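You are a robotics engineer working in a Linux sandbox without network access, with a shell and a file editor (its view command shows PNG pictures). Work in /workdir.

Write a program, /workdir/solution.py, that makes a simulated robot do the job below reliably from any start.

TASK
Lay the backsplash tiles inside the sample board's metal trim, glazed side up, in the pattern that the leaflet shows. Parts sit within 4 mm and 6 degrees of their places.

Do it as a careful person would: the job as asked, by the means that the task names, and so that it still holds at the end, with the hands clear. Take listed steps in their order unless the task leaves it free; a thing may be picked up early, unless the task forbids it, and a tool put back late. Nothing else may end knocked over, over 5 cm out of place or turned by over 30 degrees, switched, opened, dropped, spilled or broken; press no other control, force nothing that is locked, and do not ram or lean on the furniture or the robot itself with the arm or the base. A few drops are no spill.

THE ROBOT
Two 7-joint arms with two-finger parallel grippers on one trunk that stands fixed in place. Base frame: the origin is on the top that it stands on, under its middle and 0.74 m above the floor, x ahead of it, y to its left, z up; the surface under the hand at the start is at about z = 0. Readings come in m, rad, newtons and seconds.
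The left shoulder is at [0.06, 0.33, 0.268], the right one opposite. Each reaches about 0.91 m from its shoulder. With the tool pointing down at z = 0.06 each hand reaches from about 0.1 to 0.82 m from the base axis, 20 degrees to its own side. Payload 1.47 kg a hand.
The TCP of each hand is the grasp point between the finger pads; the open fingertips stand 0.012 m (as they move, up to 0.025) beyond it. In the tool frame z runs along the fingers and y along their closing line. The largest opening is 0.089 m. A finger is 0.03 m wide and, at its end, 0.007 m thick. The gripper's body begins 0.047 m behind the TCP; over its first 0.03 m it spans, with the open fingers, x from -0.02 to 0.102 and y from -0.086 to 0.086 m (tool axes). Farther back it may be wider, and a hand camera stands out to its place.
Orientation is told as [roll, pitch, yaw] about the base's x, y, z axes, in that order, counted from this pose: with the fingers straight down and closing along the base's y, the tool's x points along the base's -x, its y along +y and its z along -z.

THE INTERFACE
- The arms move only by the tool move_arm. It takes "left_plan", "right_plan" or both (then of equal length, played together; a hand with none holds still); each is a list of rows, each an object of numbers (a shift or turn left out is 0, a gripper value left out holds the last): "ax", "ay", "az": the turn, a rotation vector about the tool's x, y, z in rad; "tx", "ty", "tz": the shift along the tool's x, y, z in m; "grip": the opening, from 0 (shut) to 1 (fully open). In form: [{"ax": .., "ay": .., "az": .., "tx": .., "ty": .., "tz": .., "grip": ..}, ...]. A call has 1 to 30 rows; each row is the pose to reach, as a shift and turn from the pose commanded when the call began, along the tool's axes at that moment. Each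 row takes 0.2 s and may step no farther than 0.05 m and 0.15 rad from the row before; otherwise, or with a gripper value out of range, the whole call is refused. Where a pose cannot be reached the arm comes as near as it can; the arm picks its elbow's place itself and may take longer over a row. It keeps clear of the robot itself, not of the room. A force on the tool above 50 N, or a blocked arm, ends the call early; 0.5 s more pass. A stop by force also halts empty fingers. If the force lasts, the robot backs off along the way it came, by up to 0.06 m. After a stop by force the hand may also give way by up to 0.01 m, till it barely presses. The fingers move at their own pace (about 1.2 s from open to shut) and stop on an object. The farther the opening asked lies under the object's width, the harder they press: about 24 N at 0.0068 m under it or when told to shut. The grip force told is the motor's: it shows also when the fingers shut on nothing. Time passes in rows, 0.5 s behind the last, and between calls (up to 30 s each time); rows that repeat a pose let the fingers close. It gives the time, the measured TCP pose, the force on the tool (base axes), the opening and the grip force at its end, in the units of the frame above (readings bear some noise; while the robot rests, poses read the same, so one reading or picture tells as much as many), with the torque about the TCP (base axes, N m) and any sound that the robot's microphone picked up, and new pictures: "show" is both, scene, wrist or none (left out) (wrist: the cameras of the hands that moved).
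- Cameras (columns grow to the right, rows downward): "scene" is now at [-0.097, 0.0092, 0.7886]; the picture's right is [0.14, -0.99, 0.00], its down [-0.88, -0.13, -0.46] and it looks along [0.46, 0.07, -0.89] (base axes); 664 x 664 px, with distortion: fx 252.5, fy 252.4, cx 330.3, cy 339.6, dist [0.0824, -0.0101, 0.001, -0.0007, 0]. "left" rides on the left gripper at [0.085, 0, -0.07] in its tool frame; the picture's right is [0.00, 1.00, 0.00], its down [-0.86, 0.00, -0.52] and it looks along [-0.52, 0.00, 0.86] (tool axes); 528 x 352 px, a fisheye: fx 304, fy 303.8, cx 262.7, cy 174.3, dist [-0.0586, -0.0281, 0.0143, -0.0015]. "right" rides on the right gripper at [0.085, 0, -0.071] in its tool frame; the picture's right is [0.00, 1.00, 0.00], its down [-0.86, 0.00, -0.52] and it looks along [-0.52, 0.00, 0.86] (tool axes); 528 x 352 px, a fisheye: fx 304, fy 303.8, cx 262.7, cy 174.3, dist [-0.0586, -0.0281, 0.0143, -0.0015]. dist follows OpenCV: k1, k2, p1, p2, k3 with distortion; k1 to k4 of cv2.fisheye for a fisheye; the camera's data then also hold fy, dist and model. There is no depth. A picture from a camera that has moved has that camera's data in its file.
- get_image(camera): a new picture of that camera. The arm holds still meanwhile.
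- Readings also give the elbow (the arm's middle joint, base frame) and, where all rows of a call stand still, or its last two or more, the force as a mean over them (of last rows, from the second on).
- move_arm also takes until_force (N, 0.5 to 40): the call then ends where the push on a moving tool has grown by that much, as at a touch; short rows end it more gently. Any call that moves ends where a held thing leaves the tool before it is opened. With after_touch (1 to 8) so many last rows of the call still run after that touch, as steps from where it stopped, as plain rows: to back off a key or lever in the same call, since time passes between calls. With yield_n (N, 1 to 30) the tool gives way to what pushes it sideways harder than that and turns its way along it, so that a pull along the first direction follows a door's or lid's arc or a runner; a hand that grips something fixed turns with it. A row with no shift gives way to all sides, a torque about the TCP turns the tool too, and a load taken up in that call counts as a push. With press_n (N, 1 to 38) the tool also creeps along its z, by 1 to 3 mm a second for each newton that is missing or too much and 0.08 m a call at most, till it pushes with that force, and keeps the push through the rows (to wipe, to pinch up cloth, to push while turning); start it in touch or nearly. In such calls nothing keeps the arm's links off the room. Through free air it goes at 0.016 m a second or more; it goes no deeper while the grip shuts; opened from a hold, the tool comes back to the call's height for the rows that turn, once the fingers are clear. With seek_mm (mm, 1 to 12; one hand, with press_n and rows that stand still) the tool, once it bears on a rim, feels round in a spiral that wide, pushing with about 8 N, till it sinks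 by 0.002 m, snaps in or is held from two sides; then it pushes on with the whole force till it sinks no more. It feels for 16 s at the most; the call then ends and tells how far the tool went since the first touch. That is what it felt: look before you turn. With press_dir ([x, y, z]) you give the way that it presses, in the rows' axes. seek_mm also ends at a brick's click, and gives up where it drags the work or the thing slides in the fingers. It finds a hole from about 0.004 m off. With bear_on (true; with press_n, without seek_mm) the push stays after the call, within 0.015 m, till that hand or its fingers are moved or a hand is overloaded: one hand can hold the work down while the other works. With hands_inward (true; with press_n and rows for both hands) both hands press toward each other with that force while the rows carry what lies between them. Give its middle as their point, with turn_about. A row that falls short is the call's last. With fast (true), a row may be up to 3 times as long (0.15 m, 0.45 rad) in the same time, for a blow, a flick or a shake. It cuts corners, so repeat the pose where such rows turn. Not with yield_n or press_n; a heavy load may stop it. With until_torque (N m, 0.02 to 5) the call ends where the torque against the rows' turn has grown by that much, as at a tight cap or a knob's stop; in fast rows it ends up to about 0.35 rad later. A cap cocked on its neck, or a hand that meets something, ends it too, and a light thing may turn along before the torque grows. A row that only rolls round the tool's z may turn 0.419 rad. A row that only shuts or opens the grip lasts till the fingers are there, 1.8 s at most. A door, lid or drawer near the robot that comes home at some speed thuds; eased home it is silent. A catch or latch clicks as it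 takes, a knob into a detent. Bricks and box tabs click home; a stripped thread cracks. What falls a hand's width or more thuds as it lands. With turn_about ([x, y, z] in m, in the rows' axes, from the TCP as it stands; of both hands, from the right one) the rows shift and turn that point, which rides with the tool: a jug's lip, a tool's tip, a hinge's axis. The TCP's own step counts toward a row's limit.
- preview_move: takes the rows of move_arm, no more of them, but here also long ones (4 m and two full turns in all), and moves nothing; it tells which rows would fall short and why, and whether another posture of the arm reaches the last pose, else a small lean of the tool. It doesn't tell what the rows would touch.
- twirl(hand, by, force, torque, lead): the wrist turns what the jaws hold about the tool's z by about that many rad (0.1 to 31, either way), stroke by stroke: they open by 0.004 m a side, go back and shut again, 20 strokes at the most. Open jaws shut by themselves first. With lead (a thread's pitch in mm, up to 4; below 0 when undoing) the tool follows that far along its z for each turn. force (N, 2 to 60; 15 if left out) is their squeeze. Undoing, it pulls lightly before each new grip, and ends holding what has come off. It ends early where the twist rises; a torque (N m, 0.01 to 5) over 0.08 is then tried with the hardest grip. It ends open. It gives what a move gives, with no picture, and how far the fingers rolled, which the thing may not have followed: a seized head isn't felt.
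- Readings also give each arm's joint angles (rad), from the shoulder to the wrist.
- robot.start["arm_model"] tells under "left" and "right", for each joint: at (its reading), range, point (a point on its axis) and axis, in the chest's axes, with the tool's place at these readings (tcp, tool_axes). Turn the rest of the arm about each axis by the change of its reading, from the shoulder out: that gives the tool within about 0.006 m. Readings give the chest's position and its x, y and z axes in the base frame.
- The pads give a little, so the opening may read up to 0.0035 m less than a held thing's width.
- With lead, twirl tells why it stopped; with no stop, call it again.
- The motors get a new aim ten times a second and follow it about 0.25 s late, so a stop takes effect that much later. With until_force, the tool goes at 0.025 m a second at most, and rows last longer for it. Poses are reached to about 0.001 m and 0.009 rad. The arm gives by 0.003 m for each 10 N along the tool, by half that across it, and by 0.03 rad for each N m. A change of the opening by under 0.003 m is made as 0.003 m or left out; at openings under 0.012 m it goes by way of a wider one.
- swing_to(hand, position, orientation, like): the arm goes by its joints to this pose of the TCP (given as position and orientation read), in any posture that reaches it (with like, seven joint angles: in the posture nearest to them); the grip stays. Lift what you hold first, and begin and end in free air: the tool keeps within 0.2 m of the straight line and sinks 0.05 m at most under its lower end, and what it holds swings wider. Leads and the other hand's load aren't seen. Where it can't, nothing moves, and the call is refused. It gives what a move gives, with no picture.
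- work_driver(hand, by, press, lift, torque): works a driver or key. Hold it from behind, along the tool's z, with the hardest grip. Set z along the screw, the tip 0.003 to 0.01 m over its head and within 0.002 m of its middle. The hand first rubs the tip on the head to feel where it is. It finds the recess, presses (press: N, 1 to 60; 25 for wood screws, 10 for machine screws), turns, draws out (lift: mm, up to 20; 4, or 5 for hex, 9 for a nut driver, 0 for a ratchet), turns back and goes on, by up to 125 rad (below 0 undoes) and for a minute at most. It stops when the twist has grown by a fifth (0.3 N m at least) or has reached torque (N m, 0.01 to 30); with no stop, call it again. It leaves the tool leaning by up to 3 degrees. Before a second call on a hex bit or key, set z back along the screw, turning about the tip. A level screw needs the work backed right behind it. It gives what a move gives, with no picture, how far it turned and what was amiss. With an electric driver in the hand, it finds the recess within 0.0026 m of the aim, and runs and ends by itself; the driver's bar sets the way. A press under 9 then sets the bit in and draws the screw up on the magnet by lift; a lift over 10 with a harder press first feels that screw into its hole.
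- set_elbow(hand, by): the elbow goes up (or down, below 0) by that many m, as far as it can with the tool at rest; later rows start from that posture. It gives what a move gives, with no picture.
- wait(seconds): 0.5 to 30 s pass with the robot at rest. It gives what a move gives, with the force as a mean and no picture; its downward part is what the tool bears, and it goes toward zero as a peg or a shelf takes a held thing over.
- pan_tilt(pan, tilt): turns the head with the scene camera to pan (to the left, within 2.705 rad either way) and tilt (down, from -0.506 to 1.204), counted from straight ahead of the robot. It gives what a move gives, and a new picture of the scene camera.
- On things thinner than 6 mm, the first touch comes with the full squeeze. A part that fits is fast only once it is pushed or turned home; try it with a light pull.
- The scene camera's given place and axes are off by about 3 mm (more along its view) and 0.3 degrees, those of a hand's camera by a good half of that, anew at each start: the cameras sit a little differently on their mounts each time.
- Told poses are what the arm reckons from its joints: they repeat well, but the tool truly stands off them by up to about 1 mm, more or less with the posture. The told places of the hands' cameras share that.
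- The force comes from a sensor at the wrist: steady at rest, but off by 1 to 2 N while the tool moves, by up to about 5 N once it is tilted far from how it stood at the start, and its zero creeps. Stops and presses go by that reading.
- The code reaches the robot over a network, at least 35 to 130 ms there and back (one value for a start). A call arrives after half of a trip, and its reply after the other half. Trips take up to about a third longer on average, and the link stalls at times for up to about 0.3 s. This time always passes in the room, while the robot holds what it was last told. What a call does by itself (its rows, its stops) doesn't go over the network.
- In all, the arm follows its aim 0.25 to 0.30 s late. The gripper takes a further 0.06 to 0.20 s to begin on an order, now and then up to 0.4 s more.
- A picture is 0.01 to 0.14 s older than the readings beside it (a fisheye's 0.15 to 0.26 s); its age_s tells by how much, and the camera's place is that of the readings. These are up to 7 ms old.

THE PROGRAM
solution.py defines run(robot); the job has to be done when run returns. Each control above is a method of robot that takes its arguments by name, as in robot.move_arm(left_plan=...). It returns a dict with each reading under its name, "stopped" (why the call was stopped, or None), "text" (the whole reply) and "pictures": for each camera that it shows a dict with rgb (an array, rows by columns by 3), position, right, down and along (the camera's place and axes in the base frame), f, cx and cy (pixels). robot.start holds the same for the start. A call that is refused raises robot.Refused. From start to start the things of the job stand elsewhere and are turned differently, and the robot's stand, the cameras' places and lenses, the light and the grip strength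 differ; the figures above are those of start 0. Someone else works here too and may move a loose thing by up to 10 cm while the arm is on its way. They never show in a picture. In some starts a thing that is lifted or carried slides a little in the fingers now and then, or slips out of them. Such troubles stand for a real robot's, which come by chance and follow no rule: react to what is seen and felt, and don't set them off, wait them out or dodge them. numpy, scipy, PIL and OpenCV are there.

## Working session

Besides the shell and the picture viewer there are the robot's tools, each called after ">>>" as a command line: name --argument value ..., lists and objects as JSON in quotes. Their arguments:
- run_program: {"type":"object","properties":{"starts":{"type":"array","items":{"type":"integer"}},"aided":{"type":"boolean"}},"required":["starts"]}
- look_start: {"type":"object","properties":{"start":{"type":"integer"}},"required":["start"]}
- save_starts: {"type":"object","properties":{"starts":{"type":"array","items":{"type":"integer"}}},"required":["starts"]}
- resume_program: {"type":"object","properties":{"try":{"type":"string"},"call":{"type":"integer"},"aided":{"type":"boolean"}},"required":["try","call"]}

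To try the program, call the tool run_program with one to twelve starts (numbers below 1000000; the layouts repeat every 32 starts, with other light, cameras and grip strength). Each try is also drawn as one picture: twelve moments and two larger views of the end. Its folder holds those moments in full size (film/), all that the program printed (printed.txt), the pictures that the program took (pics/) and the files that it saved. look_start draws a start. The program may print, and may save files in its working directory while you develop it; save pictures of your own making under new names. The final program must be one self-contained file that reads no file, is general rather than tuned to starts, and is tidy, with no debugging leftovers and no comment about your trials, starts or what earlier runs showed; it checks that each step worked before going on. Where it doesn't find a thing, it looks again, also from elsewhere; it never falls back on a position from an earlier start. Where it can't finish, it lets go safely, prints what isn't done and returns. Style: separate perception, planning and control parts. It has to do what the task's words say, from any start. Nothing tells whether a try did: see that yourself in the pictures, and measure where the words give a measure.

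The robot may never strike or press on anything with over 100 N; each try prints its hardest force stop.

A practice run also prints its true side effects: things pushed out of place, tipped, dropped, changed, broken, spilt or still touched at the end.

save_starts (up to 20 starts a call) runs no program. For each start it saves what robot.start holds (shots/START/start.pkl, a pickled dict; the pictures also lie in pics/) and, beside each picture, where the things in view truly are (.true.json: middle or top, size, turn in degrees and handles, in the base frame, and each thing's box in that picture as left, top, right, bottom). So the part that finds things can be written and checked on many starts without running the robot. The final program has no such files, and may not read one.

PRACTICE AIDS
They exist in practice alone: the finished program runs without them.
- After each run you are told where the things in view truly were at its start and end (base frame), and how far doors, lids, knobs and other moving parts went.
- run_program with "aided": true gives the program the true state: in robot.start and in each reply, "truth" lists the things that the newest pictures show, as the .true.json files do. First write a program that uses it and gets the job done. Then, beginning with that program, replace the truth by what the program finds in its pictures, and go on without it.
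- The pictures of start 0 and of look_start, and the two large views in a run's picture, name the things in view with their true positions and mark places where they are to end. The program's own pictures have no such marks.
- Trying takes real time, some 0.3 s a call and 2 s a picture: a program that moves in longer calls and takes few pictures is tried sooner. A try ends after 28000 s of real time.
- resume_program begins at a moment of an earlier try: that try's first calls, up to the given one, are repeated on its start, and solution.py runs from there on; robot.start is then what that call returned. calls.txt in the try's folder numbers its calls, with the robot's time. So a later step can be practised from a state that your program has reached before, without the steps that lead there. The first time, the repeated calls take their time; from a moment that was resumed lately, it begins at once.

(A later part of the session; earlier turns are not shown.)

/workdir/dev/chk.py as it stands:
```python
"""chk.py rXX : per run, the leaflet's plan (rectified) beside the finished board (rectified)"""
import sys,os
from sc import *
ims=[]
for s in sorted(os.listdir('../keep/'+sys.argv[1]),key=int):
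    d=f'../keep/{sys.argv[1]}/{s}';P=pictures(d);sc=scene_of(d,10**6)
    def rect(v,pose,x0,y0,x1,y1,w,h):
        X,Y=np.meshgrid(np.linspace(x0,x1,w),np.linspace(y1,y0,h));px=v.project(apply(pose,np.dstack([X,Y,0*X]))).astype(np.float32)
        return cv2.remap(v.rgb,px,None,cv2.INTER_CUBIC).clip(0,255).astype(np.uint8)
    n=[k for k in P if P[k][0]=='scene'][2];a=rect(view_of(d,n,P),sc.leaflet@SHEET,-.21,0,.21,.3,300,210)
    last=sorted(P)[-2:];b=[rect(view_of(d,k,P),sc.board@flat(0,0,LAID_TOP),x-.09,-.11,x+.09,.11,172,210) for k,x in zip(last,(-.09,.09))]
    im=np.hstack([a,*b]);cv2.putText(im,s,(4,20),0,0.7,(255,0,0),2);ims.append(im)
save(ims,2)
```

>>> run_program --starts '[44,45,46,47,48,49,50,51,52,53,54,55]'

```text
start 44: the program ran to its end; ended at 464 s after 365 calls; force stops 0; side effects: none; picture: runs/020_start44/film.png
truly, at the start (base frame, m): tile sample board middle [0.213, 0.013, 0.015], turned -95.0 degrees; angled tile middle [0.216, -0.233, 0.006], turned -67.0 degrees; angled tile middle [0.51, 0.294, 0.006], turned -88.0 degrees; liner tile middle [0.341, -0.458, 0.006], turned -96.0 degrees; mini subway tile middle [0.353, 0.263, 0.006], turned -84.0 degrees; mini subway tile middle [0.37, -0.332, 0.006], turned -100.0 degrees; flower tile middle [0.419, -0.036, 0.006], turned -164.0 degrees; mini subway tile middle [0.439, 0.097, 0.006], turned 157.0 degrees; mini subway tile middle [0.401, -0.152, 0.006], turned -17.0 degrees; liner tile middle [0.348, 0.363, 0.006], turned 75.0 degrees; angled tile middle [0.604, -0.357, 0.006], turned 50.0 degrees; angled tile middle [0.202, 0.311, 0.006], turned -114.0 degrees; leaflet middle [0.66, -0.024, 0.133], turned -90.0 degrees
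truly, at the end (base frame, m): tile sample board middle [0.213, 0.013, 0.015], turned -95.0 degrees; angled tile middle [0.204, 0.14, 0.026], turned -95.0 degrees; angled tile middle [0.183, -0.111, 0.026], turned -95.0 degrees; liner tile middle [0.211, -0.074, 0.026], turned -95.0 degrees; mini subway tile middle [0.171, 0.042, 0.026], turned 175.0 degrees; mini subway tile middle [0.19, -0.034, 0.026], turned -95.0 degrees; flower tile middle [0.221, 0.013, 0.026], turned 176.0 degrees; mini subway tile middle [0.249, 0.063, 0.026], turned 85.0 degrees; mini subway tile middle [0.268, -0.016, 0.026], turned -5.0 degrees; liner tile middle [0.227, 0.101, 0.026], turned 85.0 degrees; angled tile middle [0.256, 0.136, 0.026], turned 85.0 degrees; angled tile middle [0.234, -0.116, 0.026], turned 85.0 degrees
All tiles are laid.
{'carry': 12, 'drag': 3, 'turn_over': 0, 'topple': 0, 'set_down': 0, 'lose': 1, 'review': 0, 'check_board': 2, 'feels_laid': 0} blocked 2 stops 27

start 45: the program ran to its end; ended at 560 s after 389 calls; force stops 0; side effects: none; picture: runs/020_start45/film.png
truly, at the start (base frame, m): tile sample board middle [0.374, -0.067, 0.015], turned -2.0 degrees; angled tile middle [0.222, -0.405, 0.006], turned 88.0 degrees; angled tile middle [0.528, 0.271, 0.006], turned -75.0 degrees; liner tile middle [0.437, -0.461, 0.006], turned 64.0 degrees; mini subway tile middle [0.336, 0.162, 0.006], turned -92.0 degrees; mini subway tile middle [0.268, -0.259, 0.006], turned -129.0 degrees; flower tile middle [0.312, 0.237, 0.006], turned 81.0 degrees; mini subway tile middle [0.54, 0.188, 0.006], turned -85.0 degrees; mini subway tile middle [0.506, -0.317, 0.006], turned -173.0 degrees; liner tile middle [0.486, 0.459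, 0.006], turned -147.0 degrees; angled tile middle [0.382, -0.307, 0.006], turned 7.0 degrees; angled tile middle [0.289, 0.324, 0.006], turned 77.0 degrees; leaflet middle [0.678, -0.073, 0.133], turned -91.0 degrees
truly, at the end (base frame, m): tile sample board middle [0.374, -0.067, 0.015], turned -2.0 degrees; angled tile middle [0.501, -0.04, 0.026], turned 178.0 degrees; angled tile middle [0.499, -0.092, 0.026], turned -2.0 degrees; liner tile middle [0.285, -0.059, 0.026], turned 178.0 degrees; mini subway tile middle [0.324, -0.034, 0.026], turned 178.0 degrees; mini subway tile middle [0.346, -0.111, 0.026], turned -92.0 degrees; flower tile middle [0.373, -0.062, 0.026], turned 88.0 degrees; mini subway tile middle [0.4, -0.012, 0.026], turned -92.0 degrees; mini subway tile middle [0.421, -0.088, 0.026], turned 178.0 degrees; liner tile middle [0.46, -0.065, 0.026], turned 178.0 degrees; angled tile middle [0.25, -0.03, 0.026], turned 178.0 degrees; angled tile middle [0.247, -0.082, 0.026], turned -2.0 degrees
All tiles are laid.
{'carry': 13, 'drag': 1, 'turn_over': 2, 'topple': 0, 'set_down': 2, 'lose': 2, 'review': 0, 'check_board': 1, 'feels_laid': 0} blocked 1 stops 18

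start 46: the program ran to its end; ended at 470 s after 334 calls; force stops 0; side effects: none; picture: runs/020_start46/film.png
truly, at the start (base frame, m): tile sample board middle [0.205, 0.019, 0.015], turned -87.0 degrees; angled tile middle [0.178, -0.265, 0.006], turned -95.0 degrees; angled tile middle [0.496, 0.334, 0.006], turned -122.0 degrees; liner tile middle [0.286, -0.415, 0.006], turned -179.0 degrees; mini subway tile middle [0.447, 0.204, 0.006], turned -112.0 degrees; mini subway tile middle [0.416, -0.157, 0.006], turned 82.0 degrees; flower tile middle [0.409, 0.028, 0.006], turned -128.0 degrees; mini subway tile middle [0.272, 0.523, 0.006], turned -112.0 degrees; mini subway tile middle [0.396, -0.247, 0.006], turned 110.0 degrees; liner tile middle [0.334, 0.428, 0.006], turned -106.0 degrees; angled tile middle [0.386, -0.392, 0.006], turned 52.0 degrees; angled tile middle [0.182, 0.378, 0.006], turned 132.0 degrees; leaflet middle [0.629, -0.02, 0.133], turned -90.0 degrees
truly, at the end (base frame, m): tile sample board middle [0.205, 0.019, 0.015], turned -87.0 degrees; angled tile middle [0.179, 0.144, 0.026], turned -87.0 degrees; angled tile middle [0.191, -0.108, 0.026], turned -87.0 degrees; liner tile middle [0.207, 0.108, 0.026], turned -87.0 degrees; mini subway tile middle [0.263, -0.002, 0.026], turned -177.0 degrees; mini subway tile middle [0.235, 0.073, 0.026], turned 93.0 degrees; flower tile middle [0.211, 0.021, 0.026], turned -88.0 degrees; mini subway tile middle [0.189, -0.032, 0.026], turned 93.0 degrees; mini subway tile middle [0.159, 0.042, 0.026], turned -177.0 degrees; liner tile middle [0.216, -0.068, 0.026], turned 93.0 degrees; angled tile middle [0.232, 0.146, 0.026], turned 93.0 degrees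; angled tile middle [0.243, -0.106, 0.026], turned 93.0 degrees
All tiles are laid.
{'carry': 11, 'drag': 2, 'turn_over': 0, 'topple': 0, 'set_down': 0, 'lose': 0, 'review': 0, 'check_board': 1, 'feels_laid': 0} blocked 4 stops 28

start 47: the program ran to its end; ended at 474 s after 345 calls; force stops 0; side effects: none; picture: runs/020_start47/film.png
truly, at the start (base frame, m): tile sample board middle [0.349, -0.1, 0.015], turned -90.0 degrees; angled tile middle [0.362, -0.41, 0.006], turned 19.0 degrees; angled tile middle [0.463, 0.148, 0.006], turned -27.0 degrees; liner tile middle [0.18, -0.245, 0.006], turned 2.0 degrees; mini subway tile middle [0.214, 0.181, 0.006], turned -48.0 degrees; mini subway tile middle [0.315, -0.537, 0.006], turned -47.0 degrees; flower tile middle [0.507, -0.052, 0.006], turned -126.0 degrees; mini subway tile middle [0.66, 0.217, 0.006], turned -54.0 degrees; mini subway tile middle [0.578, -0.454, 0.006], turned 54.0 degrees; liner tile middle [0.209, 0.313, 0.006], turned 107.0 degrees; angled tile middle [0.47, -0.35, 0.006], turned -102.0 degrees; angled tile middle [0.437, 0.356, 0.006], turned 115.0 degrees; leaflet middle [0.663, -0.113, 0.133], turned -88.0 degrees
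truly, at the end (base frame, m): tile sample board middle [0.349, -0.1, 0.015], turned -90.0 degrees; angled tile middle [0.329, 0.025, 0.026], turned -90.0 degrees; angled tile middle [0.38, 0.026, 0.026], turned 90.0 degrees; liner tile middle [0.356, -0.186, 0.026], turned -90.0 degrees; mini subway tile middle [0.381, -0.049, 0.026], turned -90.0 degrees; mini subway tile middle [0.305, -0.074, 0.026], turned 0.0 degrees; flower tile middle [0.355, -0.098, 0.026], turned 179.0 degrees; mini subway tile middle [0.33, -0.149, 0.026], turned -90.0 degrees; mini subway tile middle [0.406, -0.124, 0.026], turned -180.0 degrees; liner tile middle [0.356, -0.012, 0.026], turned 90.0 degrees; angled tile middle [0.329, -0.226, 0.026], turned -90.0 degrees; angled tile middle [0.381, -0.226, 0.026], turned 90.0 degrees
All tiles are laid.
{'carry': 11, 'drag': 3, 'turn_over': 0, 'topple': 0, 'set_down': 0, 'lose': 0, 'review': 0, 'check_board': 1, 'feels_laid': 0} blocked 0 stops 23

start 48: the program ran to its end; ended at 444 s after 306 calls; force stops 0; side effects: none; picture: runs/020_start48/film.png
truly, at the start (base frame, m): tile sample board middle [0.349, 0.0, 0.015], turned -90.0 degrees; angled tile middle [0.29, -0.283, 0.006], turned -171.0 degrees; angled tile middle [0.52, 0.296, 0.006], turned -94.0 degrees; liner tile middle [0.327, -0.44, 0.006], turned -99.0 degrees; mini subway tile middle [0.236, 0.242, 0.006], turned -53.0 degrees; mini subway tile middle [0.18, -0.226, 0.006], turned 85.0 degrees; flower tile middle [0.515, -0.071, 0.006], turned -118.0 degrees; mini subway tile middle [0.519, 0.148, 0.006], turned -157.0 degrees; mini subway tile middle [0.525, -0.198, 0.006], turned 176.0 degrees; liner tile middle [0.504,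 0.501, 0.006], turned 177.0 degrees; angled tile middle [0.427, -0.293, 0.006], turned -165.0 degrees; angled tile middle [0.35, 0.357, 0.006], turned -107.0 degrees; leaflet middle [0.679, -0.02, 0.133], turned -90.0 degrees
truly, at the end (base frame, m): tile sample board middle [0.349, 0.0, 0.015], turned -90.0 degrees; angled tile middle [0.329, 0.126, 0.026], turned -90.0 degrees; angled tile middle [0.329, -0.126, 0.026], turned -90.0 degrees; liner tile middle [0.355, 0.089, 0.026], turned -90.0 degrees; mini subway tile middle [0.406, -0.023, 0.026], turned 0.0 degrees; mini subway tile middle [0.33, -0.049, 0.026], turned 90.0 degrees; flower tile middle [0.355, 0.001, 0.026], turned -90.0 degrees; mini subway tile middle [0.381, 0.051, 0.026], turned -90.0 degrees; mini subway tile middle [0.304, 0.027, 0.026], turned 180.0 degrees; liner tile middle [0.356, -0.087, 0.026], turned 90.0 degrees; angled tile middle [0.381, 0.126, 0.026], turned 90.0 degrees; angled tile middle [0.381, -0.126, 0.026], turned 90.0 degrees
All tiles are laid.
{'carry': 11, 'drag': 1, 'turn_over': 0, 'topple': 0, 'set_down': 0, 'lose': 0, 'review': 0, 'check_board': 1, 'feels_laid': 0} blocked 0 stops 16

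start 49: the program ran to its end; ended at 415 s after 305 calls; force stops 0; side effects: none; picture: runs/020_start49/film.png
truly, at the start (base frame, m): tile sample board middle [0.254, 0.049, 0.015], turned 0.0 degrees; angled tile middle [0.239, -0.181, 0.006], turned -44.0 degrees; angled tile middle [0.541, 0.303, 0.006], turned 61.0 degrees; liner tile middle [0.482, -0.374, 0.006], turned 124.0 degrees; mini subway tile middle [0.307, 0.205, 0.006], turned -88.0 degrees; mini subway tile middle [0.364, -0.179, 0.006], turned -15.0 degrees; flower tile middle [0.491, 0.119, 0.006], turned 19.0 degrees; mini subway tile middle [0.257, 0.467, 0.006], turned -4.0 degrees; mini subway tile middle [0.505, -0.067, 0.006], turned -171.0 degrees; liner tile middle [0.51, 0.497, 0.006], turned 171.0 degrees; angled tile middle [0.513, -0.244, 0.006], turned 18.0 degrees; angled tile middle [0.389, 0.351, 0.006], turned 74.0 degrees; leaflet middle [0.675, -0.012, 0.133], turned -88.0 degrees
truly, at the end (base frame, m): tile sample board middle [0.254, 0.049, 0.015], turned 0.0 degrees; angled tile middle [0.129, 0.03, 0.026], turned 0.0 degrees; angled tile middle [0.38, 0.028, 0.026], turned 0.0 degrees; liner tile middle [0.165, 0.056, 0.026], turned 180.0 degrees; mini subway tile middle [0.202, 0.081, 0.026], turned 0.0 degrees; mini subway tile middle [0.303, 0.029, 0.026], turned 0.0 degrees; flower tile middle [0.253, 0.053, 0.026], turned -1.0 degrees; mini subway tile middle [0.279, 0.105, 0.026], turned -90.0 degrees; mini subway tile middle [0.228, 0.004, 0.026], turned -90.0 degrees; liner tile middle [0.34, 0.053, 0.026], turned 180.0 degrees; angled tile middle [0.129, 0.082, 0.026], turned 180.0 degrees; angled tile middle [0.38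, 0.08, 0.026], turned 180.0 degrees
All tiles are laid.
{'carry': 12, 'drag': 0, 'turn_over': 0, 'topple': 0, 'set_down': 0, 'lose': 1, 'review': 0, 'check_board': 1, 'feels_laid': 0} blocked 1 stops 12

start 50: the program ran to its end; ended at 436 s after 312 calls; force stops 0; side effects: none; picture: runs/020_start50/film.png
truly, at the start (base frame, m): tile sample board middle [0.219, -0.043, 0.015], turned -97.0 degrees; angled tile middle [0.188, -0.334, 0.006], turned -152.0 degrees; angled tile middle [0.506, 0.41, 0.006], turned 74.0 degrees; liner tile middle [0.39, -0.319, 0.006], turned -168.0 degrees; mini subway tile middle [0.292, 0.216, 0.006], turned -82.0 degrees; mini subway tile middle [0.29, -0.578, 0.006], turned 93.0 degrees; flower tile middle [0.408, -0.071, 0.006], turned 12.0 degrees; mini subway tile middle [0.498, 0.103, 0.006], turned -141.0 degrees; mini subway tile middle [0.512, -0.208, 0.006], turned 30.0 degrees; liner tile middle [0.311, 0.39, 0.006], turned -171.0 degrees; angled tile middle [0.488, -0.429, 0.006], turned -43.0 degrees; angled tile middle [0.223, 0.336, 0.006], turned -15.0 degrees; leaflet middle [0.679, -0.035, 0.133], turned -90.0 degrees
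truly, at the end (base frame, m): tile sample board middle [0.219, -0.043, 0.015], turned -97.0 degrees; angled tile middle [0.237, -0.17, 0.026], turned 83.0 degrees; angled tile middle [0.265, 0.079, 0.026], turned 83.0 degrees; liner tile middle [0.214, -0.129, 0.026], turned -97.0 degrees; mini subway tile middle [0.256, 0.004, 0.026], turned -97.0 degrees; mini subway tile middle [0.194, -0.089, 0.026], turned -97.0 degrees; flower tile middle [0.224, -0.042, 0.026], turned -7.0 degrees; mini subway tile middle [0.177, -0.011, 0.026], turned 173.0 degrees; mini subway tile middle [0.273, -0.072, 0.026], turned -7.0 degrees; liner tile middle [0.236, 0.045, 0.026], turned 83.0 degrees; angled tile middle [0.185, -0.164, 0.026], turned -96.0 degrees; angled tile middle [0.214, 0.085, 0.026], turned -97.0 degrees
All tiles are laid.
{'carry': 11, 'drag': 2, 'turn_over': 0, 'topple': 0, 'set_down': 0, 'lose': 1, 'review': 0, 'check_board': 1, 'feels_laid': 0} blocked 1 stops 24

start 51: the program ran to its end; ended at 453 s after 320 calls; force stops 0; side effects: none; picture: runs/020_start51/film.png
truly, at the start (base frame, m): tile sample board middle [0.346, -0.019, 0.015], turned -90.0 degrees; angled tile middle [0.309, -0.248, 0.006], turned -83.0 degrees; angled tile middle [0.559, 0.335, 0.006], turned -71.0 degrees; liner tile middle [0.556, -0.368, 0.006], turned -91.0 degrees; mini subway tile middle [0.218, 0.243, 0.006], turned -114.0 degrees; mini subway tile middle [0.298, -0.328, 0.006], turned -94.0 degrees; flower tile middle [0.513, 0.069, 0.006], turned 36.0 degrees; mini subway tile middle [0.391, 0.253, 0.006], turned -107.0 degrees; mini subway tile middle [0.184, -0.399, 0.006], turned 166.0 degrees; liner tile middle [0.365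, 0.527, 0.006], turned 139.0 degrees; angled tile middle [0.511, -0.131, 0.006], turned -10.0 degrees; angled tile middle [0.351, 0.355, 0.006], turned -60.0 degrees; leaflet middle [0.671, 0.041, 0.133], turned -90.0 degrees
truly, at the end (base frame, m): tile sample board middle [0.346, -0.019, 0.015], turned -90.0 degrees; angled tile middle [0.379, -0.145, 0.026], turned 91.0 degrees; angled tile middle [0.327, -0.145, 0.026], turned -90.0 degrees; liner tile middle [0.351, 0.07, 0.026], turned -90.0 degrees; mini subway tile middle [0.403, -0.043, 0.026], turned -180.0 degrees; mini subway tile middle [0.378, 0.033, 0.026], turned -89.0 degrees; flower tile middle [0.351, -0.018, 0.026], turned 0.0 degrees; mini subway tile middle [0.301, 0.006, 0.026], turned -179.0 degrees; mini subway tile middle [0.327, -0.068, 0.026], turned -89.0 degrees; liner tile middle [0.353, -0.105, 0.026], turned 90.0 degrees; angled tile middle [0.377, 0.107, 0.026], turned 90.0 degrees; angled tile middle [0.326, 0.107, 0.026], turned -89.0 degrees
All tiles are laid.
{'carry': 11, 'drag': 1, 'turn_over': 0, 'topple': 0, 'set_down': 0, 'lose': 0, 'review': 0, 'check_board': 1, 'feels_laid': 0} blocked 0 stops 17

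start 52: the program ran to its end; ended at 509 s after 385 calls; force stops 0; side effects: none; picture: runs/020_start52/film.png
truly, at the start (base frame, m): tile sample board middle [0.351, 0.205, 0.015], turned -87.0 degrees; angled tile middle [0.117, 0.037, 0.006], turned 132.0 degrees; angled tile middle [0.429, 0.562, 0.006], turned -50.0 degrees; liner tile middle [0.453, -0.32, 0.006], turned 46.0 degrees; mini subway tile middle [0.179, 0.379, 0.006], turned -153.0 degrees; mini subway tile middle [0.411, -0.062, 0.006], turned 9.0 degrees; flower tile middle [0.52, 0.16, 0.006], turned -47.0 degrees; mini subway tile middle [0.565, 0.432, 0.006], turned 60.0 degrees; mini subway tile middle [0.588, -0.211, 0.006], turned 50.0 degrees; liner tile middle [0.201, 0.509, 0.006], turned 60.0 degrees; angled tile middle [0.125, -0.165, 0.006], turned 53.0 degrees; angled tile middle [0.446, 0.732, 0.006], turned -100.0 degrees; leaflet middle [0.676, 0.14, 0.133], turned -88.0 degrees
truly, at the end (base frame, m): tile sample board middle [0.351, 0.205, 0.015], turned -87.0 degrees; angled tile middle [0.388, 0.082, 0.026], turned 92.0 degrees; angled tile middle [0.377, 0.332, 0.026], turned 93.0 degrees; liner tile middle [0.36, 0.12, 0.026], turned 92.0 degrees; mini subway tile middle [0.335, 0.156, 0.026], turned 92.0 degrees; mini subway tile middle [0.38, 0.258, 0.026], turned 92.0 degrees; flower tile middle [0.356, 0.206, 0.026], turned 2.0 degrees; mini subway tile middle [0.305, 0.229, 0.026], turned 2.0 degrees; mini subway tile middle [0.409, 0.184, 0.026], turned -177.0 degrees; liner tile middle [0.354, 0.294, 0.026], turned -88.0 degrees; angled tile middle [0.336, 0.079, 0.026], turned -87.0 degrees; angled tile middle [0.326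, 0.33, 0.026], turned -87.0 degrees
All tiles are laid.
{'carry': 15, 'drag': 2, 'turn_over': 0, 'topple': 0, 'set_down': 1, 'lose': 3, 'review': 0, 'check_board': 1, 'feels_laid': 0} blocked 1 stops 29

start 53: the program ran to its end; ended at 622 s after 433 calls; force stops 0; side effects: none; picture: runs/020_start53/film.png
truly, at the start (base frame, m): tile sample board middle [0.303, -0.118, 0.015], turned -105.0 degrees; angled tile middle [0.209, -0.403, 0.006], turned -128.0 degrees; angled tile middle [0.453, 0.156, 0.006], turned -21.0 degrees; liner tile middle [0.456, -0.519, 0.006], turned -85.0 degrees; mini subway tile middle [0.266, 0.139, 0.006], turned 110.0 degrees; mini subway tile middle [0.418, -0.637, 0.006], turned 142.0 degrees; flower tile middle [0.497, -0.017, 0.006], turned 17.0 degrees; mini subway tile middle [0.306, 0.397, 0.006], turned 29.0 degrees; mini subway tile middle [0.336, -0.437, 0.006], turned 177.0 degrees; liner tile middle [0.573, 0.319, 0.006], turned -24.0 degrees; angled tile middle [0.554, -0.427, 0.006], turned -92.0 degrees; angled tile middle [0.297, 0.241, 0.006], turned -89.0 degrees; leaflet middle [0.649, -0.104, 0.133], turned -88.0 degrees
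truly, at the end (base frame, m): tile sample board middle [0.304, -0.118, 0.015], turned -105.0 degrees; angled tile middle [0.302, -0.247, 0.026], turned 76.0 degrees; angled tile middle [0.367, -0.004, 0.026], turned 75.0 degrees; liner tile middle [0.287, -0.202, 0.026], turned -106.0 degrees; mini subway tile middle [0.348, -0.077, 0.026], turned 75.0 degrees; mini subway tile middle [0.352, -0.155, 0.026], turned 165.0 degrees; flower tile middle [0.308, -0.117, 0.026], turned -15.0 degrees; mini subway tile middle [0.267, -0.081, 0.026], turned -15.0 degrees; mini subway tile middle [0.273, -0.159, 0.026], turned -105.0 degrees; liner tile middle [0.332, -0.033, 0.026], turned -105.0 degrees; angled tile middle [0.252, -0.233, 0.026], turned -105.0 degrees; angled tile middle [0.317, 0.009, 0.026], turned -105.0 degrees
All tiles are laid.
{'carry': 17, 'drag': 1, 'turn_over': 0, 'topple': 0, 'set_down': 0, 'lose': 6, 'review': 0, 'check_board': 1, 'feels_laid': 0} blocked 0 stops 19

start 54: the program ran to its end; ended at 409 s after 294 calls; force stops 0; side effects: none; picture: runs/020_start54/film.png
truly, at the start (base frame, m): tile sample board middle [0.27, 0.013, 0.015], turned 178.0 degrees; angled tile middle [0.257, -0.154, 0.006], turned -87.0 degrees; angled tile middle [0.565, 0.469, 0.006], turned -2.0 degrees; liner tile middle [0.598, -0.337, 0.006], turned -127.0 degrees; mini subway tile middle [0.292, 0.354, 0.006], turned 110.0 degrees; mini subway tile middle [0.36, -0.351, 0.006], turned -106.0 degrees; flower tile middle [0.463, 0.203, 0.006], turned -85.0 degrees; mini subway tile middle [0.543, 0.363, 0.006], turned -94.0 degrees; mini subway tile middle [0.44, -0.19, 0.006], turned 16.0 degrees; liner tile middle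 [0.299, 0.212, 0.006], turned -144.0 degrees; angled tile middle [0.252, -0.251, 0.006], turned 101.0 degrees; angled tile middle [0.335, 0.632, 0.006], turned -114.0 degrees; leaflet middle [0.643, 0.012, 0.133], turned -84.0 degrees
truly, at the end (base frame, m): tile sample board middle [0.27, 0.013, 0.015], turned 178.0 degrees; angled tile middle [0.396, 0.029, 0.026], turned 178.0 degrees; angled tile middle [0.146, 0.036, 0.026], turned 178.0 degrees; liner tile middle [0.184, 0.01, 0.026], turned -2.0 degrees; mini subway tile middle [0.245, -0.043, 0.026], turned 88.0 degrees; mini subway tile middle [0.298, 0.057, 0.026], turned -92.0 degrees; flower tile middle [0.271, 0.006, 0.026], turned -92.0 degrees; mini subway tile middle [0.222, 0.033, 0.026], turned 178.0 degrees; mini subway tile middle [0.322, -0.02, 0.026], turned 179.0 degrees; liner tile middle [0.359, 0.005, 0.026], turned 178.0 degrees; angled tile middle [0.395, -0.023, 0.026], turned -2.0 degrees; angled tile middle [0.144, -0.015, 0.026], turned -1.0 degrees
All tiles are laid.
{'carry': 12, 'drag': 0, 'turn_over': 0, 'topple': 0, 'set_down': 0, 'lose': 1, 'review': 0, 'check_board': 1, 'feels_laid': 0} blocked 0 stops 12

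start 55: the program ran to its end; ended at 425 s after 317 calls; force stops 0; side effects: none; picture: runs/020_start55/film.png
truly, at the start (base frame, m): tile sample board middle [0.349, -0.1, 0.015], turned -90.0 degrees; angled tile middle [0.077, -0.13, 0.006], turned -25.0 degrees; angled tile middle [0.514, 0.279, 0.006], turned 20.0 degrees; liner tile middle [0.16, -0.49, 0.006], turned 5.0 degrees; mini subway tile middle [0.395, 0.132, 0.006], turned -103.0 degrees; mini subway tile middle [0.431, -0.562, 0.006], turned -46.0 degrees; flower tile middle [0.507, -0.037, 0.006], turned 78.0 degrees; mini subway tile middle [0.517, 0.125, 0.006], turned 168.0 degrees; mini subway tile middle [0.298, -0.351, 0.006], turned -44.0 degrees; liner tile middle [0.38, 0.29, 0.006], turned 80.0 degrees; angled tile middle [0.501, -0.363, 0.006], turned -35.0 degrees; angled tile middle [0.228, 0.268, 0.006], turned 90.0 degrees; leaflet middle [0.677, -0.1, 0.133], turned -90.0 degrees
truly, at the end (base frame, m): tile sample board middle [0.349, -0.1, 0.015], turned -90.0 degrees; angled tile middle [0.381, -0.226, 0.026], turned 91.0 degrees; angled tile middle [0.329, -0.226, 0.026], turned -90.0 degrees; liner tile middle [0.356, -0.186, 0.026], turned 90.0 degrees; mini subway tile middle [0.381, -0.048, 0.026], turned -90.0 degrees; mini subway tile middle [0.33, -0.148, 0.026], turned 90.0 degrees; flower tile middle [0.355, -0.098, 0.026], turned 1.0 degrees; mini subway tile middle [0.304, -0.074, 0.026], turned 180.0 degrees; mini subway tile middle [0.406, -0.123, 0.026], turned 0.0 degrees; liner tile middle [0.355, -0.011, 0.026], turned 90.0 degrees; angled tile middle [0.38, 0.026, 0.026], turned 90.0 degrees; angled tile middle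 [0.329, 0.026, 0.026], turned -90.0 degrees
All tiles are laid.
{'carry': 12, 'drag': 0, 'turn_over': 0, 'topple': 0, 'set_down': 0, 'lose': 1, 'review': 0, 'check_board': 1, 'feels_laid': 0} blocked 1 stops 13
```

```bash
cd /workdir; mkdir -p keep/r20; for s in $(seq 44 55); do cp -r runs/020_start$s keep/r20/$s; done; cp -r dev keep/dev_r20; cd keep/r20; for s in 44 45 46 53; do echo "== $s"; grep -n -E "drag |lose|refute|choose_tiles|set_down|after \[a|preview|REFUSED|move_board|held.*-> None|review|False|turn_over" $s/trace.txt | tail -n +2 | cut -c1-150; done; cd ../../dev; python3 chk.py r20
```

```text
== 44
36: drag right Drag right green(214.7 -231.9 12.0 | -67.41 t0.0)q0.87 touch(207.9 -237.9 37.4 | 121.88 t16.3) by [0.0343 0.0068]
88:   entry [ 1.2 -1.2] after [array([0.2, 0. , 7.5])]
188:   lose flower(420.1 -33.5 12.0 | 16.20 t0.0)q0.89 [ 0.3995 -0.0278  0.0593]
193:     choose_tiles  -> [flower(418.8 -30.1 12.0 | 14.78 t0.0)q0.80]
331: drag left Drag left green(203.3 312.8 12.0 | -113.46 t0.0)q0.88 touch(189.1 315.0 40.6 | -6.63 t27.1) by [ 0.0785 -0.0156]
363:   entry [-0.9 -0.9] after [array([ 0.6, -1.1,  8.8])]
413: drag left Drag left flower(219.9 15.5 32.0 | -3.73 t0.0)q1.00 touch(219.9 15.5 56.4 | 26.89 t0.0) by [-0.0011 -0.0014]
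== 45
45:   lose green(290.0 324.1 12.0 | 77.33 t0.0)q0.91 [0.2739 0.1677 0.0594]
50:     choose_tiles  -> [green face down(239.1 221.4 12.0 | -31.03 t0.0)q0.74]
52: turn_over left Turnover left green face down(239.1 221.4 12.0 | -31.03 t0.0)q0.74 hold(0.0 -6.5 15.1 | 90.00 t0.0)
66:   set_down right green(238.5 221.5 12.0 | -31.11 t0.0)q0.74 (42.4 -0.3 15.0 | 89.93 t0.1) (450.0 107.5 12.0 | 58.89 t0.0)
125:   lose liner(435.7 -460.1 12.0 | 64.12 t0.0)q0.95 [ 0.3694 -0.2843  0.0596]
130:     choose_tiles  -> [liner face down(387.8 -342.5 12.0 | 101.52 t0.0)q0.90]
132: turn_over right Turnover right liner face down(387.8 -342.5 12.0 | 101.52 t0.0)q0.90 hold(0.0 18.0 17.2 | -90.00 t0.0)
144:   set_down left liner(388.2 -342.3 12.0 | 101.49 t0.0)q0.90 (-18.4 -0.0 17.4 | -90.12 t0.2) (450.0 137.5 12.0 | -168.51 t0.0)
323:   entry [2.4 1.5] after [array([ 2.5, -0.7,  8.7])]
365: drag right Drag right green(221.6 -405.7 12.0 | 87.95 t0.0)q0.77 touch(232.1 -402.5 37.3 | 67.11 t12.6) by [0.035 0.   ]
== 46
36: drag right Drag right green(179.6 -264.7 12.0 | -95.11 t0.0)q0.89 touch(166.3 -267.4 40.6 | 30.49 t28.6) by [0.079  0.0528]
115:   entry [ 3.3 -1.8] after [array([2.7, 0.1, 8. ])]
121:   entry [3.3 1.8] after [array([ 3.3, -1.7,  7.9])]
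127:   entry [3.3 2.4] after [array([3.2, 1. , 8.5])]
133:   entry [ 3.6 -1.8] after [array([3.7, 2.8, 8.5])]
330: drag left Drag left green(180.9 379.1 12.0 | 131.88 t0.0)q0.82 touch(184.6 387.8 40.4 | 24.90 t24.9) by [0.0665 0.0444]
== 53
169:   refute flower(501.4 -31.1 12.0 | 93.63 t0.0)q0.57
170:    lose flower(501.4 -31.1 12.0 | 93.63 t0.0)q0.57 [ 0.5014 -0.0311  0.012 ]
175:      choose_tiles  -> [flower(497.6 -17.5 12.0 | 17.39 t0.0)q0.85]
212:   lose white(338.0 -437.3 12.0 | 176.63 t0.0)q0.97 [ 0.3479 -0.2345  0.0593]
218:     choose_tiles  -> [white(348.9 -283.3 41.0 | 174.14 t0.0)q0.74]
225:   refute white(348.9 -283.3 41.0 | 174.14 t0.0)q0.74
226:    lose white(348.9 -283.3 41.0 | 174.14 t0.0)q0.74 [ 0.3489 -0.2833  0.041 ]
231:      choose_tiles  -> []
235:      choose_tiles  -> [white(349.1 -284.5 41.0 | 174.49 t0.0)q0.65]
241:   refute white(349.1 -284.5 41.0 | 174.49 t0.0)q0.65
242:    lose white(349.1 -284.5 41.0 | 174.49 t0.0)q0.65 [ 0.3491 -0.2845  0.041 ]
247:      choose_tiles  -> []
251:      choose_tiles  -> [white(349.0 -284.5 41.0 | 174.35 t0.0)q0.46]
257:   refute white(349.0 -284.5 41.0 | 174.35 t0.0)q0.46
258:    lose white(349.0 -284.5 41.0 | 174.35 t0.0)q0.46 [ 0.349  -0.2845  0.041 ]
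263:      choose_tiles  -> []
267:      choose_tiles  -> []
271:      choose_tiles  -> []
276:      choose_tiles  -> []
281:      choose_tiles  -> []
286:      choose_tiles  -> []
290:      choose_tiles  -> []
295:      choose_tiles  -> []
301:      choose_tiles  -> []
305:      choose_tiles  -> []
309:      choose_tiles  -> []
313:      choose_tiles  -> []
318:      choose_tiles  -> []
326:      choose_tiles  -> []
327:     -> False
362:  choose_tiles  -> [white(348.7 -284.7 41.0 | 174.30 t0.0)q0.95]
373:   lose white(348.0 -281.8 41.0 | 174.20 t0.0)q0.95 [ 0.2749 -0.1617  0.0587]
378:     choose_tiles  -> [white(284.1 -177.3 39.3 | 61.80 t7.5)q0.81]
457: drag right Drag right green(210.8 -404.3 12.0 | -128.83 t0.0)q0.79 touch(203.7 -402.0 37.3 | 63.42 t20.2) by [ 0.0566 -0.0566]
```

View /workdir/pics/z.png

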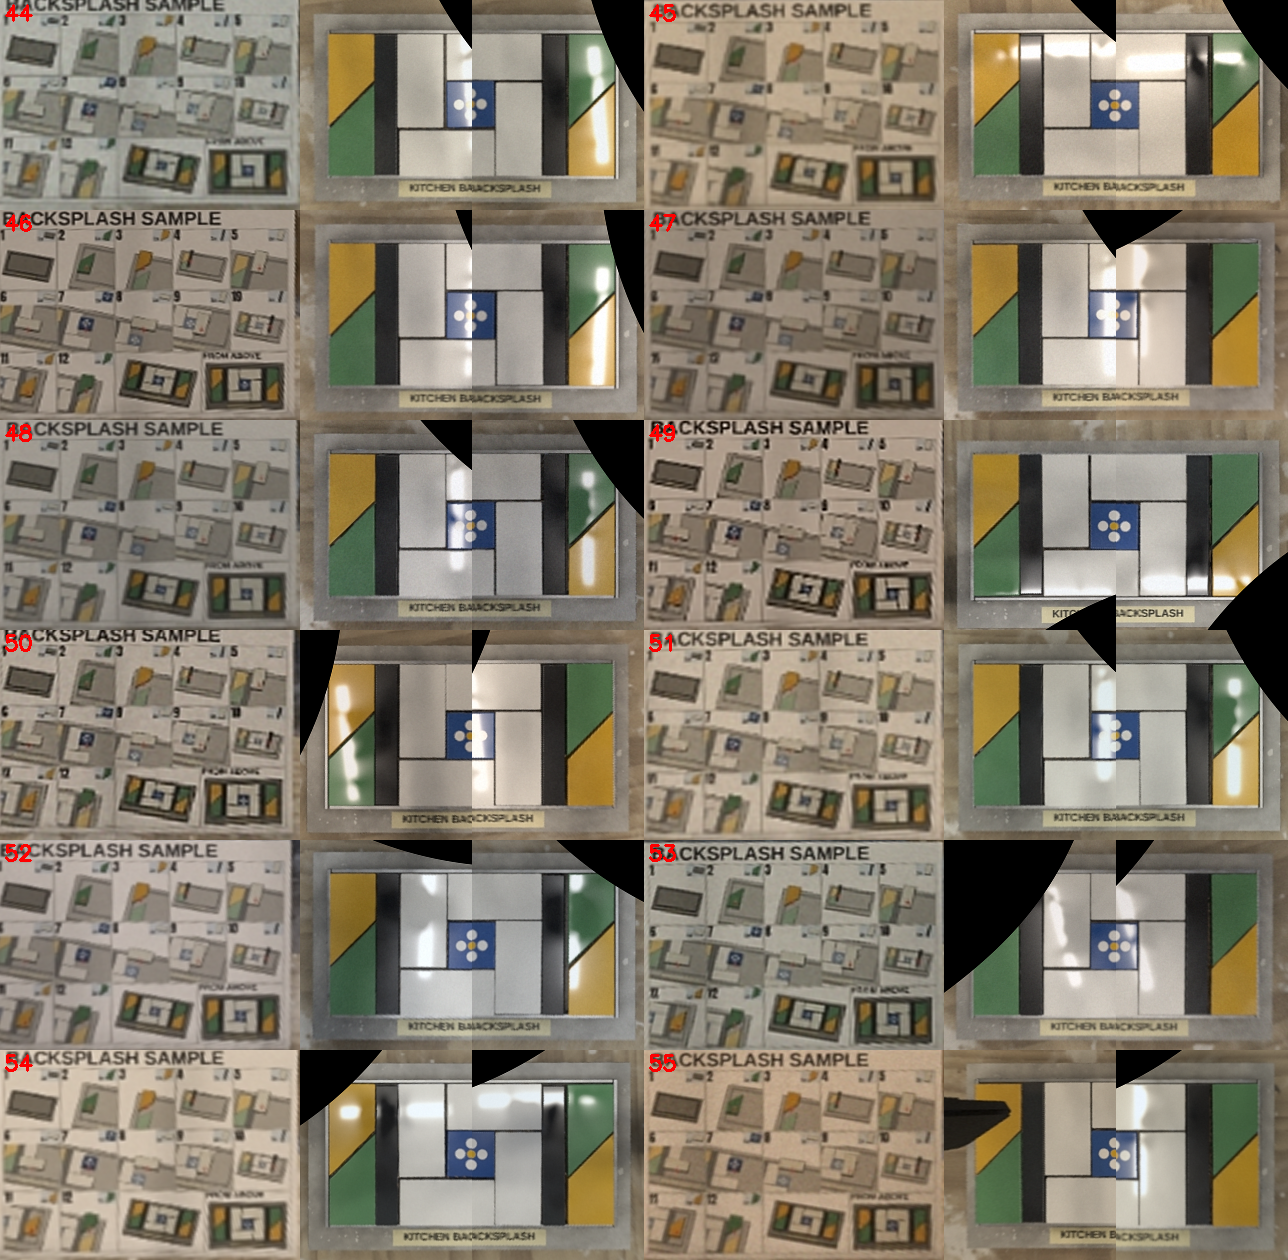

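```bash
cd /workdir/keep/r20; sed -n '219,226p;237,241p;253,257p;363,372p' 53/trace.txt | sed 's/stopped in row.*got//' | cut -c1-170; sed -n '108,116p;134,143p' 46/trace.txt | sed 's/stopped in row.*got//' | cut -c1-150; sed -n '400,412p' 44/trace.txt | cut -c1-100
```

```text
    -> True
 carry right Carry right white(348.9 -283.3 41.0 | 174.14 t0.0)q0.74 hold(0.0 0.0 18.6 | 90.00 t0.0) o0.063 c0.00 to(351.0 -156.7 32.0 | 165.11 t0.0) slot 6
  pick right white(348.9 -283.3 41.0 | 174.14 t0.0)q0.74 [(0.0 0.0 18.6 | 90.00 t0.0), 0.063, 0.0]
   #190 set_elbow right [-0.497, -0.463, 0.73, 2.829, 0.471, 0.719, 1.485] -> [-0.387, -0.424, 0.607, 2.833, 0.379, 0.693, 1.553] 1.1s time_s: 278.1 left_position: [0.307
   #191 picture right t 278.1
   update white (348.9 -283.3 41.0 | 174.14 t0.0) -> white(349.1 -284.4 44.3 | 174.65 t14.9)q0.33 on board 
   refute white(348.9 -283.3 41.0 | 174.14 t0.0)q0.74
    lose white(348.9 -283.3 41.0 | 174.14 t0.0)q0.74 [ 0.3489 -0.2833  0.041 ]
 carry right Carry right white(349.1 -284.5 41.0 | 174.49 t0.0)q0.65 hold(0.0 -12.0 18.6 | -90.00 t0.0) o0.063 c0.18 to(351.0 -156.7 32.0 | 165.11 t0.0) slot 6
  pick right white(349.1 -284.5 41.0 | 174.49 t0.0)q0.65 [(0.0 -12.0 18.6 | -90.00 t0.0), 0.063, 0.18]
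   #201 picture right t 293.7
   update white (349.1 -284.5 41.0 | 174.49 t0.0) -> white(349.9 -281.5 42.3 | 174.22 t8.1)q0.37 on board 
   refute white(349.1 -284.5 41.0 | 174.49 t0.0)q0.65
 carry right Carry right white(349.0 -284.5 41.0 | 174.35 t0.0)q0.46 hold(0.0 12.0 18.6 | -90.00 t0.0) o0.063 c0.18 to(351.0 -156.7 32.0 | 165.11 t0.0) slot 6
  pick right white(349.0 -284.5 41.0 | 174.35 t0.0)q0.46 [(0.0 12.0 18.6 | -90.00 t0.0), 0.063, 0.18]
   #211 picture right t 308.9
   update white (349.0 -284.5 41.0 | 174.35 t0.0) -> white(349.7 -282.2 42.4 | 173.94 t10.8)q0.33 on board 
   refute white(349.0 -284.5 41.0 | 174.35 t0.0)q0.46
 -> True
 carry right Carry right white(348.7 -284.7 41.0 | 174.30 t0.0)q0.95 hold(0.0 0.0 18.6 | 90.00 t0.0) o0.063 c0.00 to(274.8 -160.5 32.0 | -105.15 t0.0) slot 7
  pick right white(348.7 -284.7 41.0 | 174.30 t0.0)q0.95 [(0.0 0.0 18.6 | 90.00 t0.0), 0.063, 0.0]
   #307 set_elbow right [-0.569, -0.483, 0.806, 2.826, 0.517, 0.728, 1.454] -> [-0.073, -0.365, 0.253, 2.845, 0.136, 0.651, 1.73] 1.4s time_s: 460.2 left_position: [0.306
   #308 picture right t 460.2
   update white (348.7 -284.7 41.0 | 174.30 t0.0) -> white(348.0 -281.8 41.0 | 174.20 t0.0)q0.88 on board 
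   settle 0 [-0.3  0.2 -0.2][-0.1 -0.2  0.2] -> [-0.3  0.2 -0.2][-0.1 -0.2  0.2]
  -> (0.3 0.0 18.6 | 90.00 t0.0)
  #312 stop: stopped in row 14 (right hand): the held thing left the tool; the commanded pose is now the measured one [0.2746, -0.1615, 0.0773] F [0.3, -0.1, 0.3] T [0.0,
  put_away right white(348.0 -281.8 41.0 | 174.20 t0.0)q0.95 (0.3 0.0 18.6 | 90.00 t0.0) []
   refit_board  -> (212.2 18.8 0.0 | -87.45 t0.0)
   entry [3. 0.] after []
   settle 5 [-0.   0.3  0.4][ 0.1 -0.  -0. ] -> [ 0.1 -0.6  0.3][ 0.1 -0.  -0. ]
   #101 stop:  [0.2095, 0.1041, 0.0609] F [-0.3, -0.7, -0.1] T [0.07, 0.01, 0.01] w 0.024 []
   #103 picture right t 157.3
   refit_held . liner (208.6 103.4 52.6 | 92.62 t0.2) -> (209.8 103.6 52.3 | 92.69 t0.2)
   refit_board  -> (212.4 19.1 0.0 | -87.36 t0.0)
   entry [ 3.3 -1.8] after [array([2.7, 0.1, 8. ])]
   settle 0 [ 0.1 -0.1  0. ][ 0.1 -0.2 -0.1] -> [ 0.1 -0.1  0. ][ 0.1 -0.2 -0.1]
   settle 5 [-0.1  0.1  0.7][-0.3  0.3  0.1] -> [-0.4  0.4  0.4][-0.3  0.3  0. ]
  -> [(-0.6 0.6 21.4 | -89.79 t0.0), True]
  seat right liner(287.3 -415.3 12.0 | 1.12 t0.0)q0.93 (-0.6 0.6 21.4 | -89.79 t0.0) 2
   #127 picture right t 181.5
   refit_held . liner (208.0 103.3 37.1 | 92.58 t0.3) -> (208.8 103.3 37.4 | 92.64 t0.3)
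   refit_board  -> (212.3 19.0 0.0 | -87.35 t0.0)
   settle 2 [ 0.5  4.2 -0. ][ 0.2 -0.2  0. ] -> [-0.3 -0.1 -0.4][ 0.2 -0.2 -0.1]
   #133 stop:  [0.2088, 0.1082, 0.0565] F [0.2, -0.9, 0.8] T [0.05, 0.05, 0.0] w 0.0 []
   #135 picture right t 190.6
   refit_board  -> (211.9 19.0 0.0 | -87.39 t0.0)
 -> .
 refit_board  -> (219.5 12.9 0.0 | -94.80 t0.0)
 laid 6 -1.5,1.1,-0.0 -> -1.6,0.5,-0.1
 laid 7 -1.6,-0.2,-0.3 -> -1.3,-0.6,0.2
 laid 8 -0.2,0.9,-0.1 -> -0.2,0.9,-0.1
 laid 9 0.3,-0.5,0.0 -> 0.1,-1.4,-0.0
 laid 10 1.0,1.5,-0.2 -> 0.5,-0.1,-0.0
fill 0
fill 1
fill 2
fill 3
fill 4
fill 5
```

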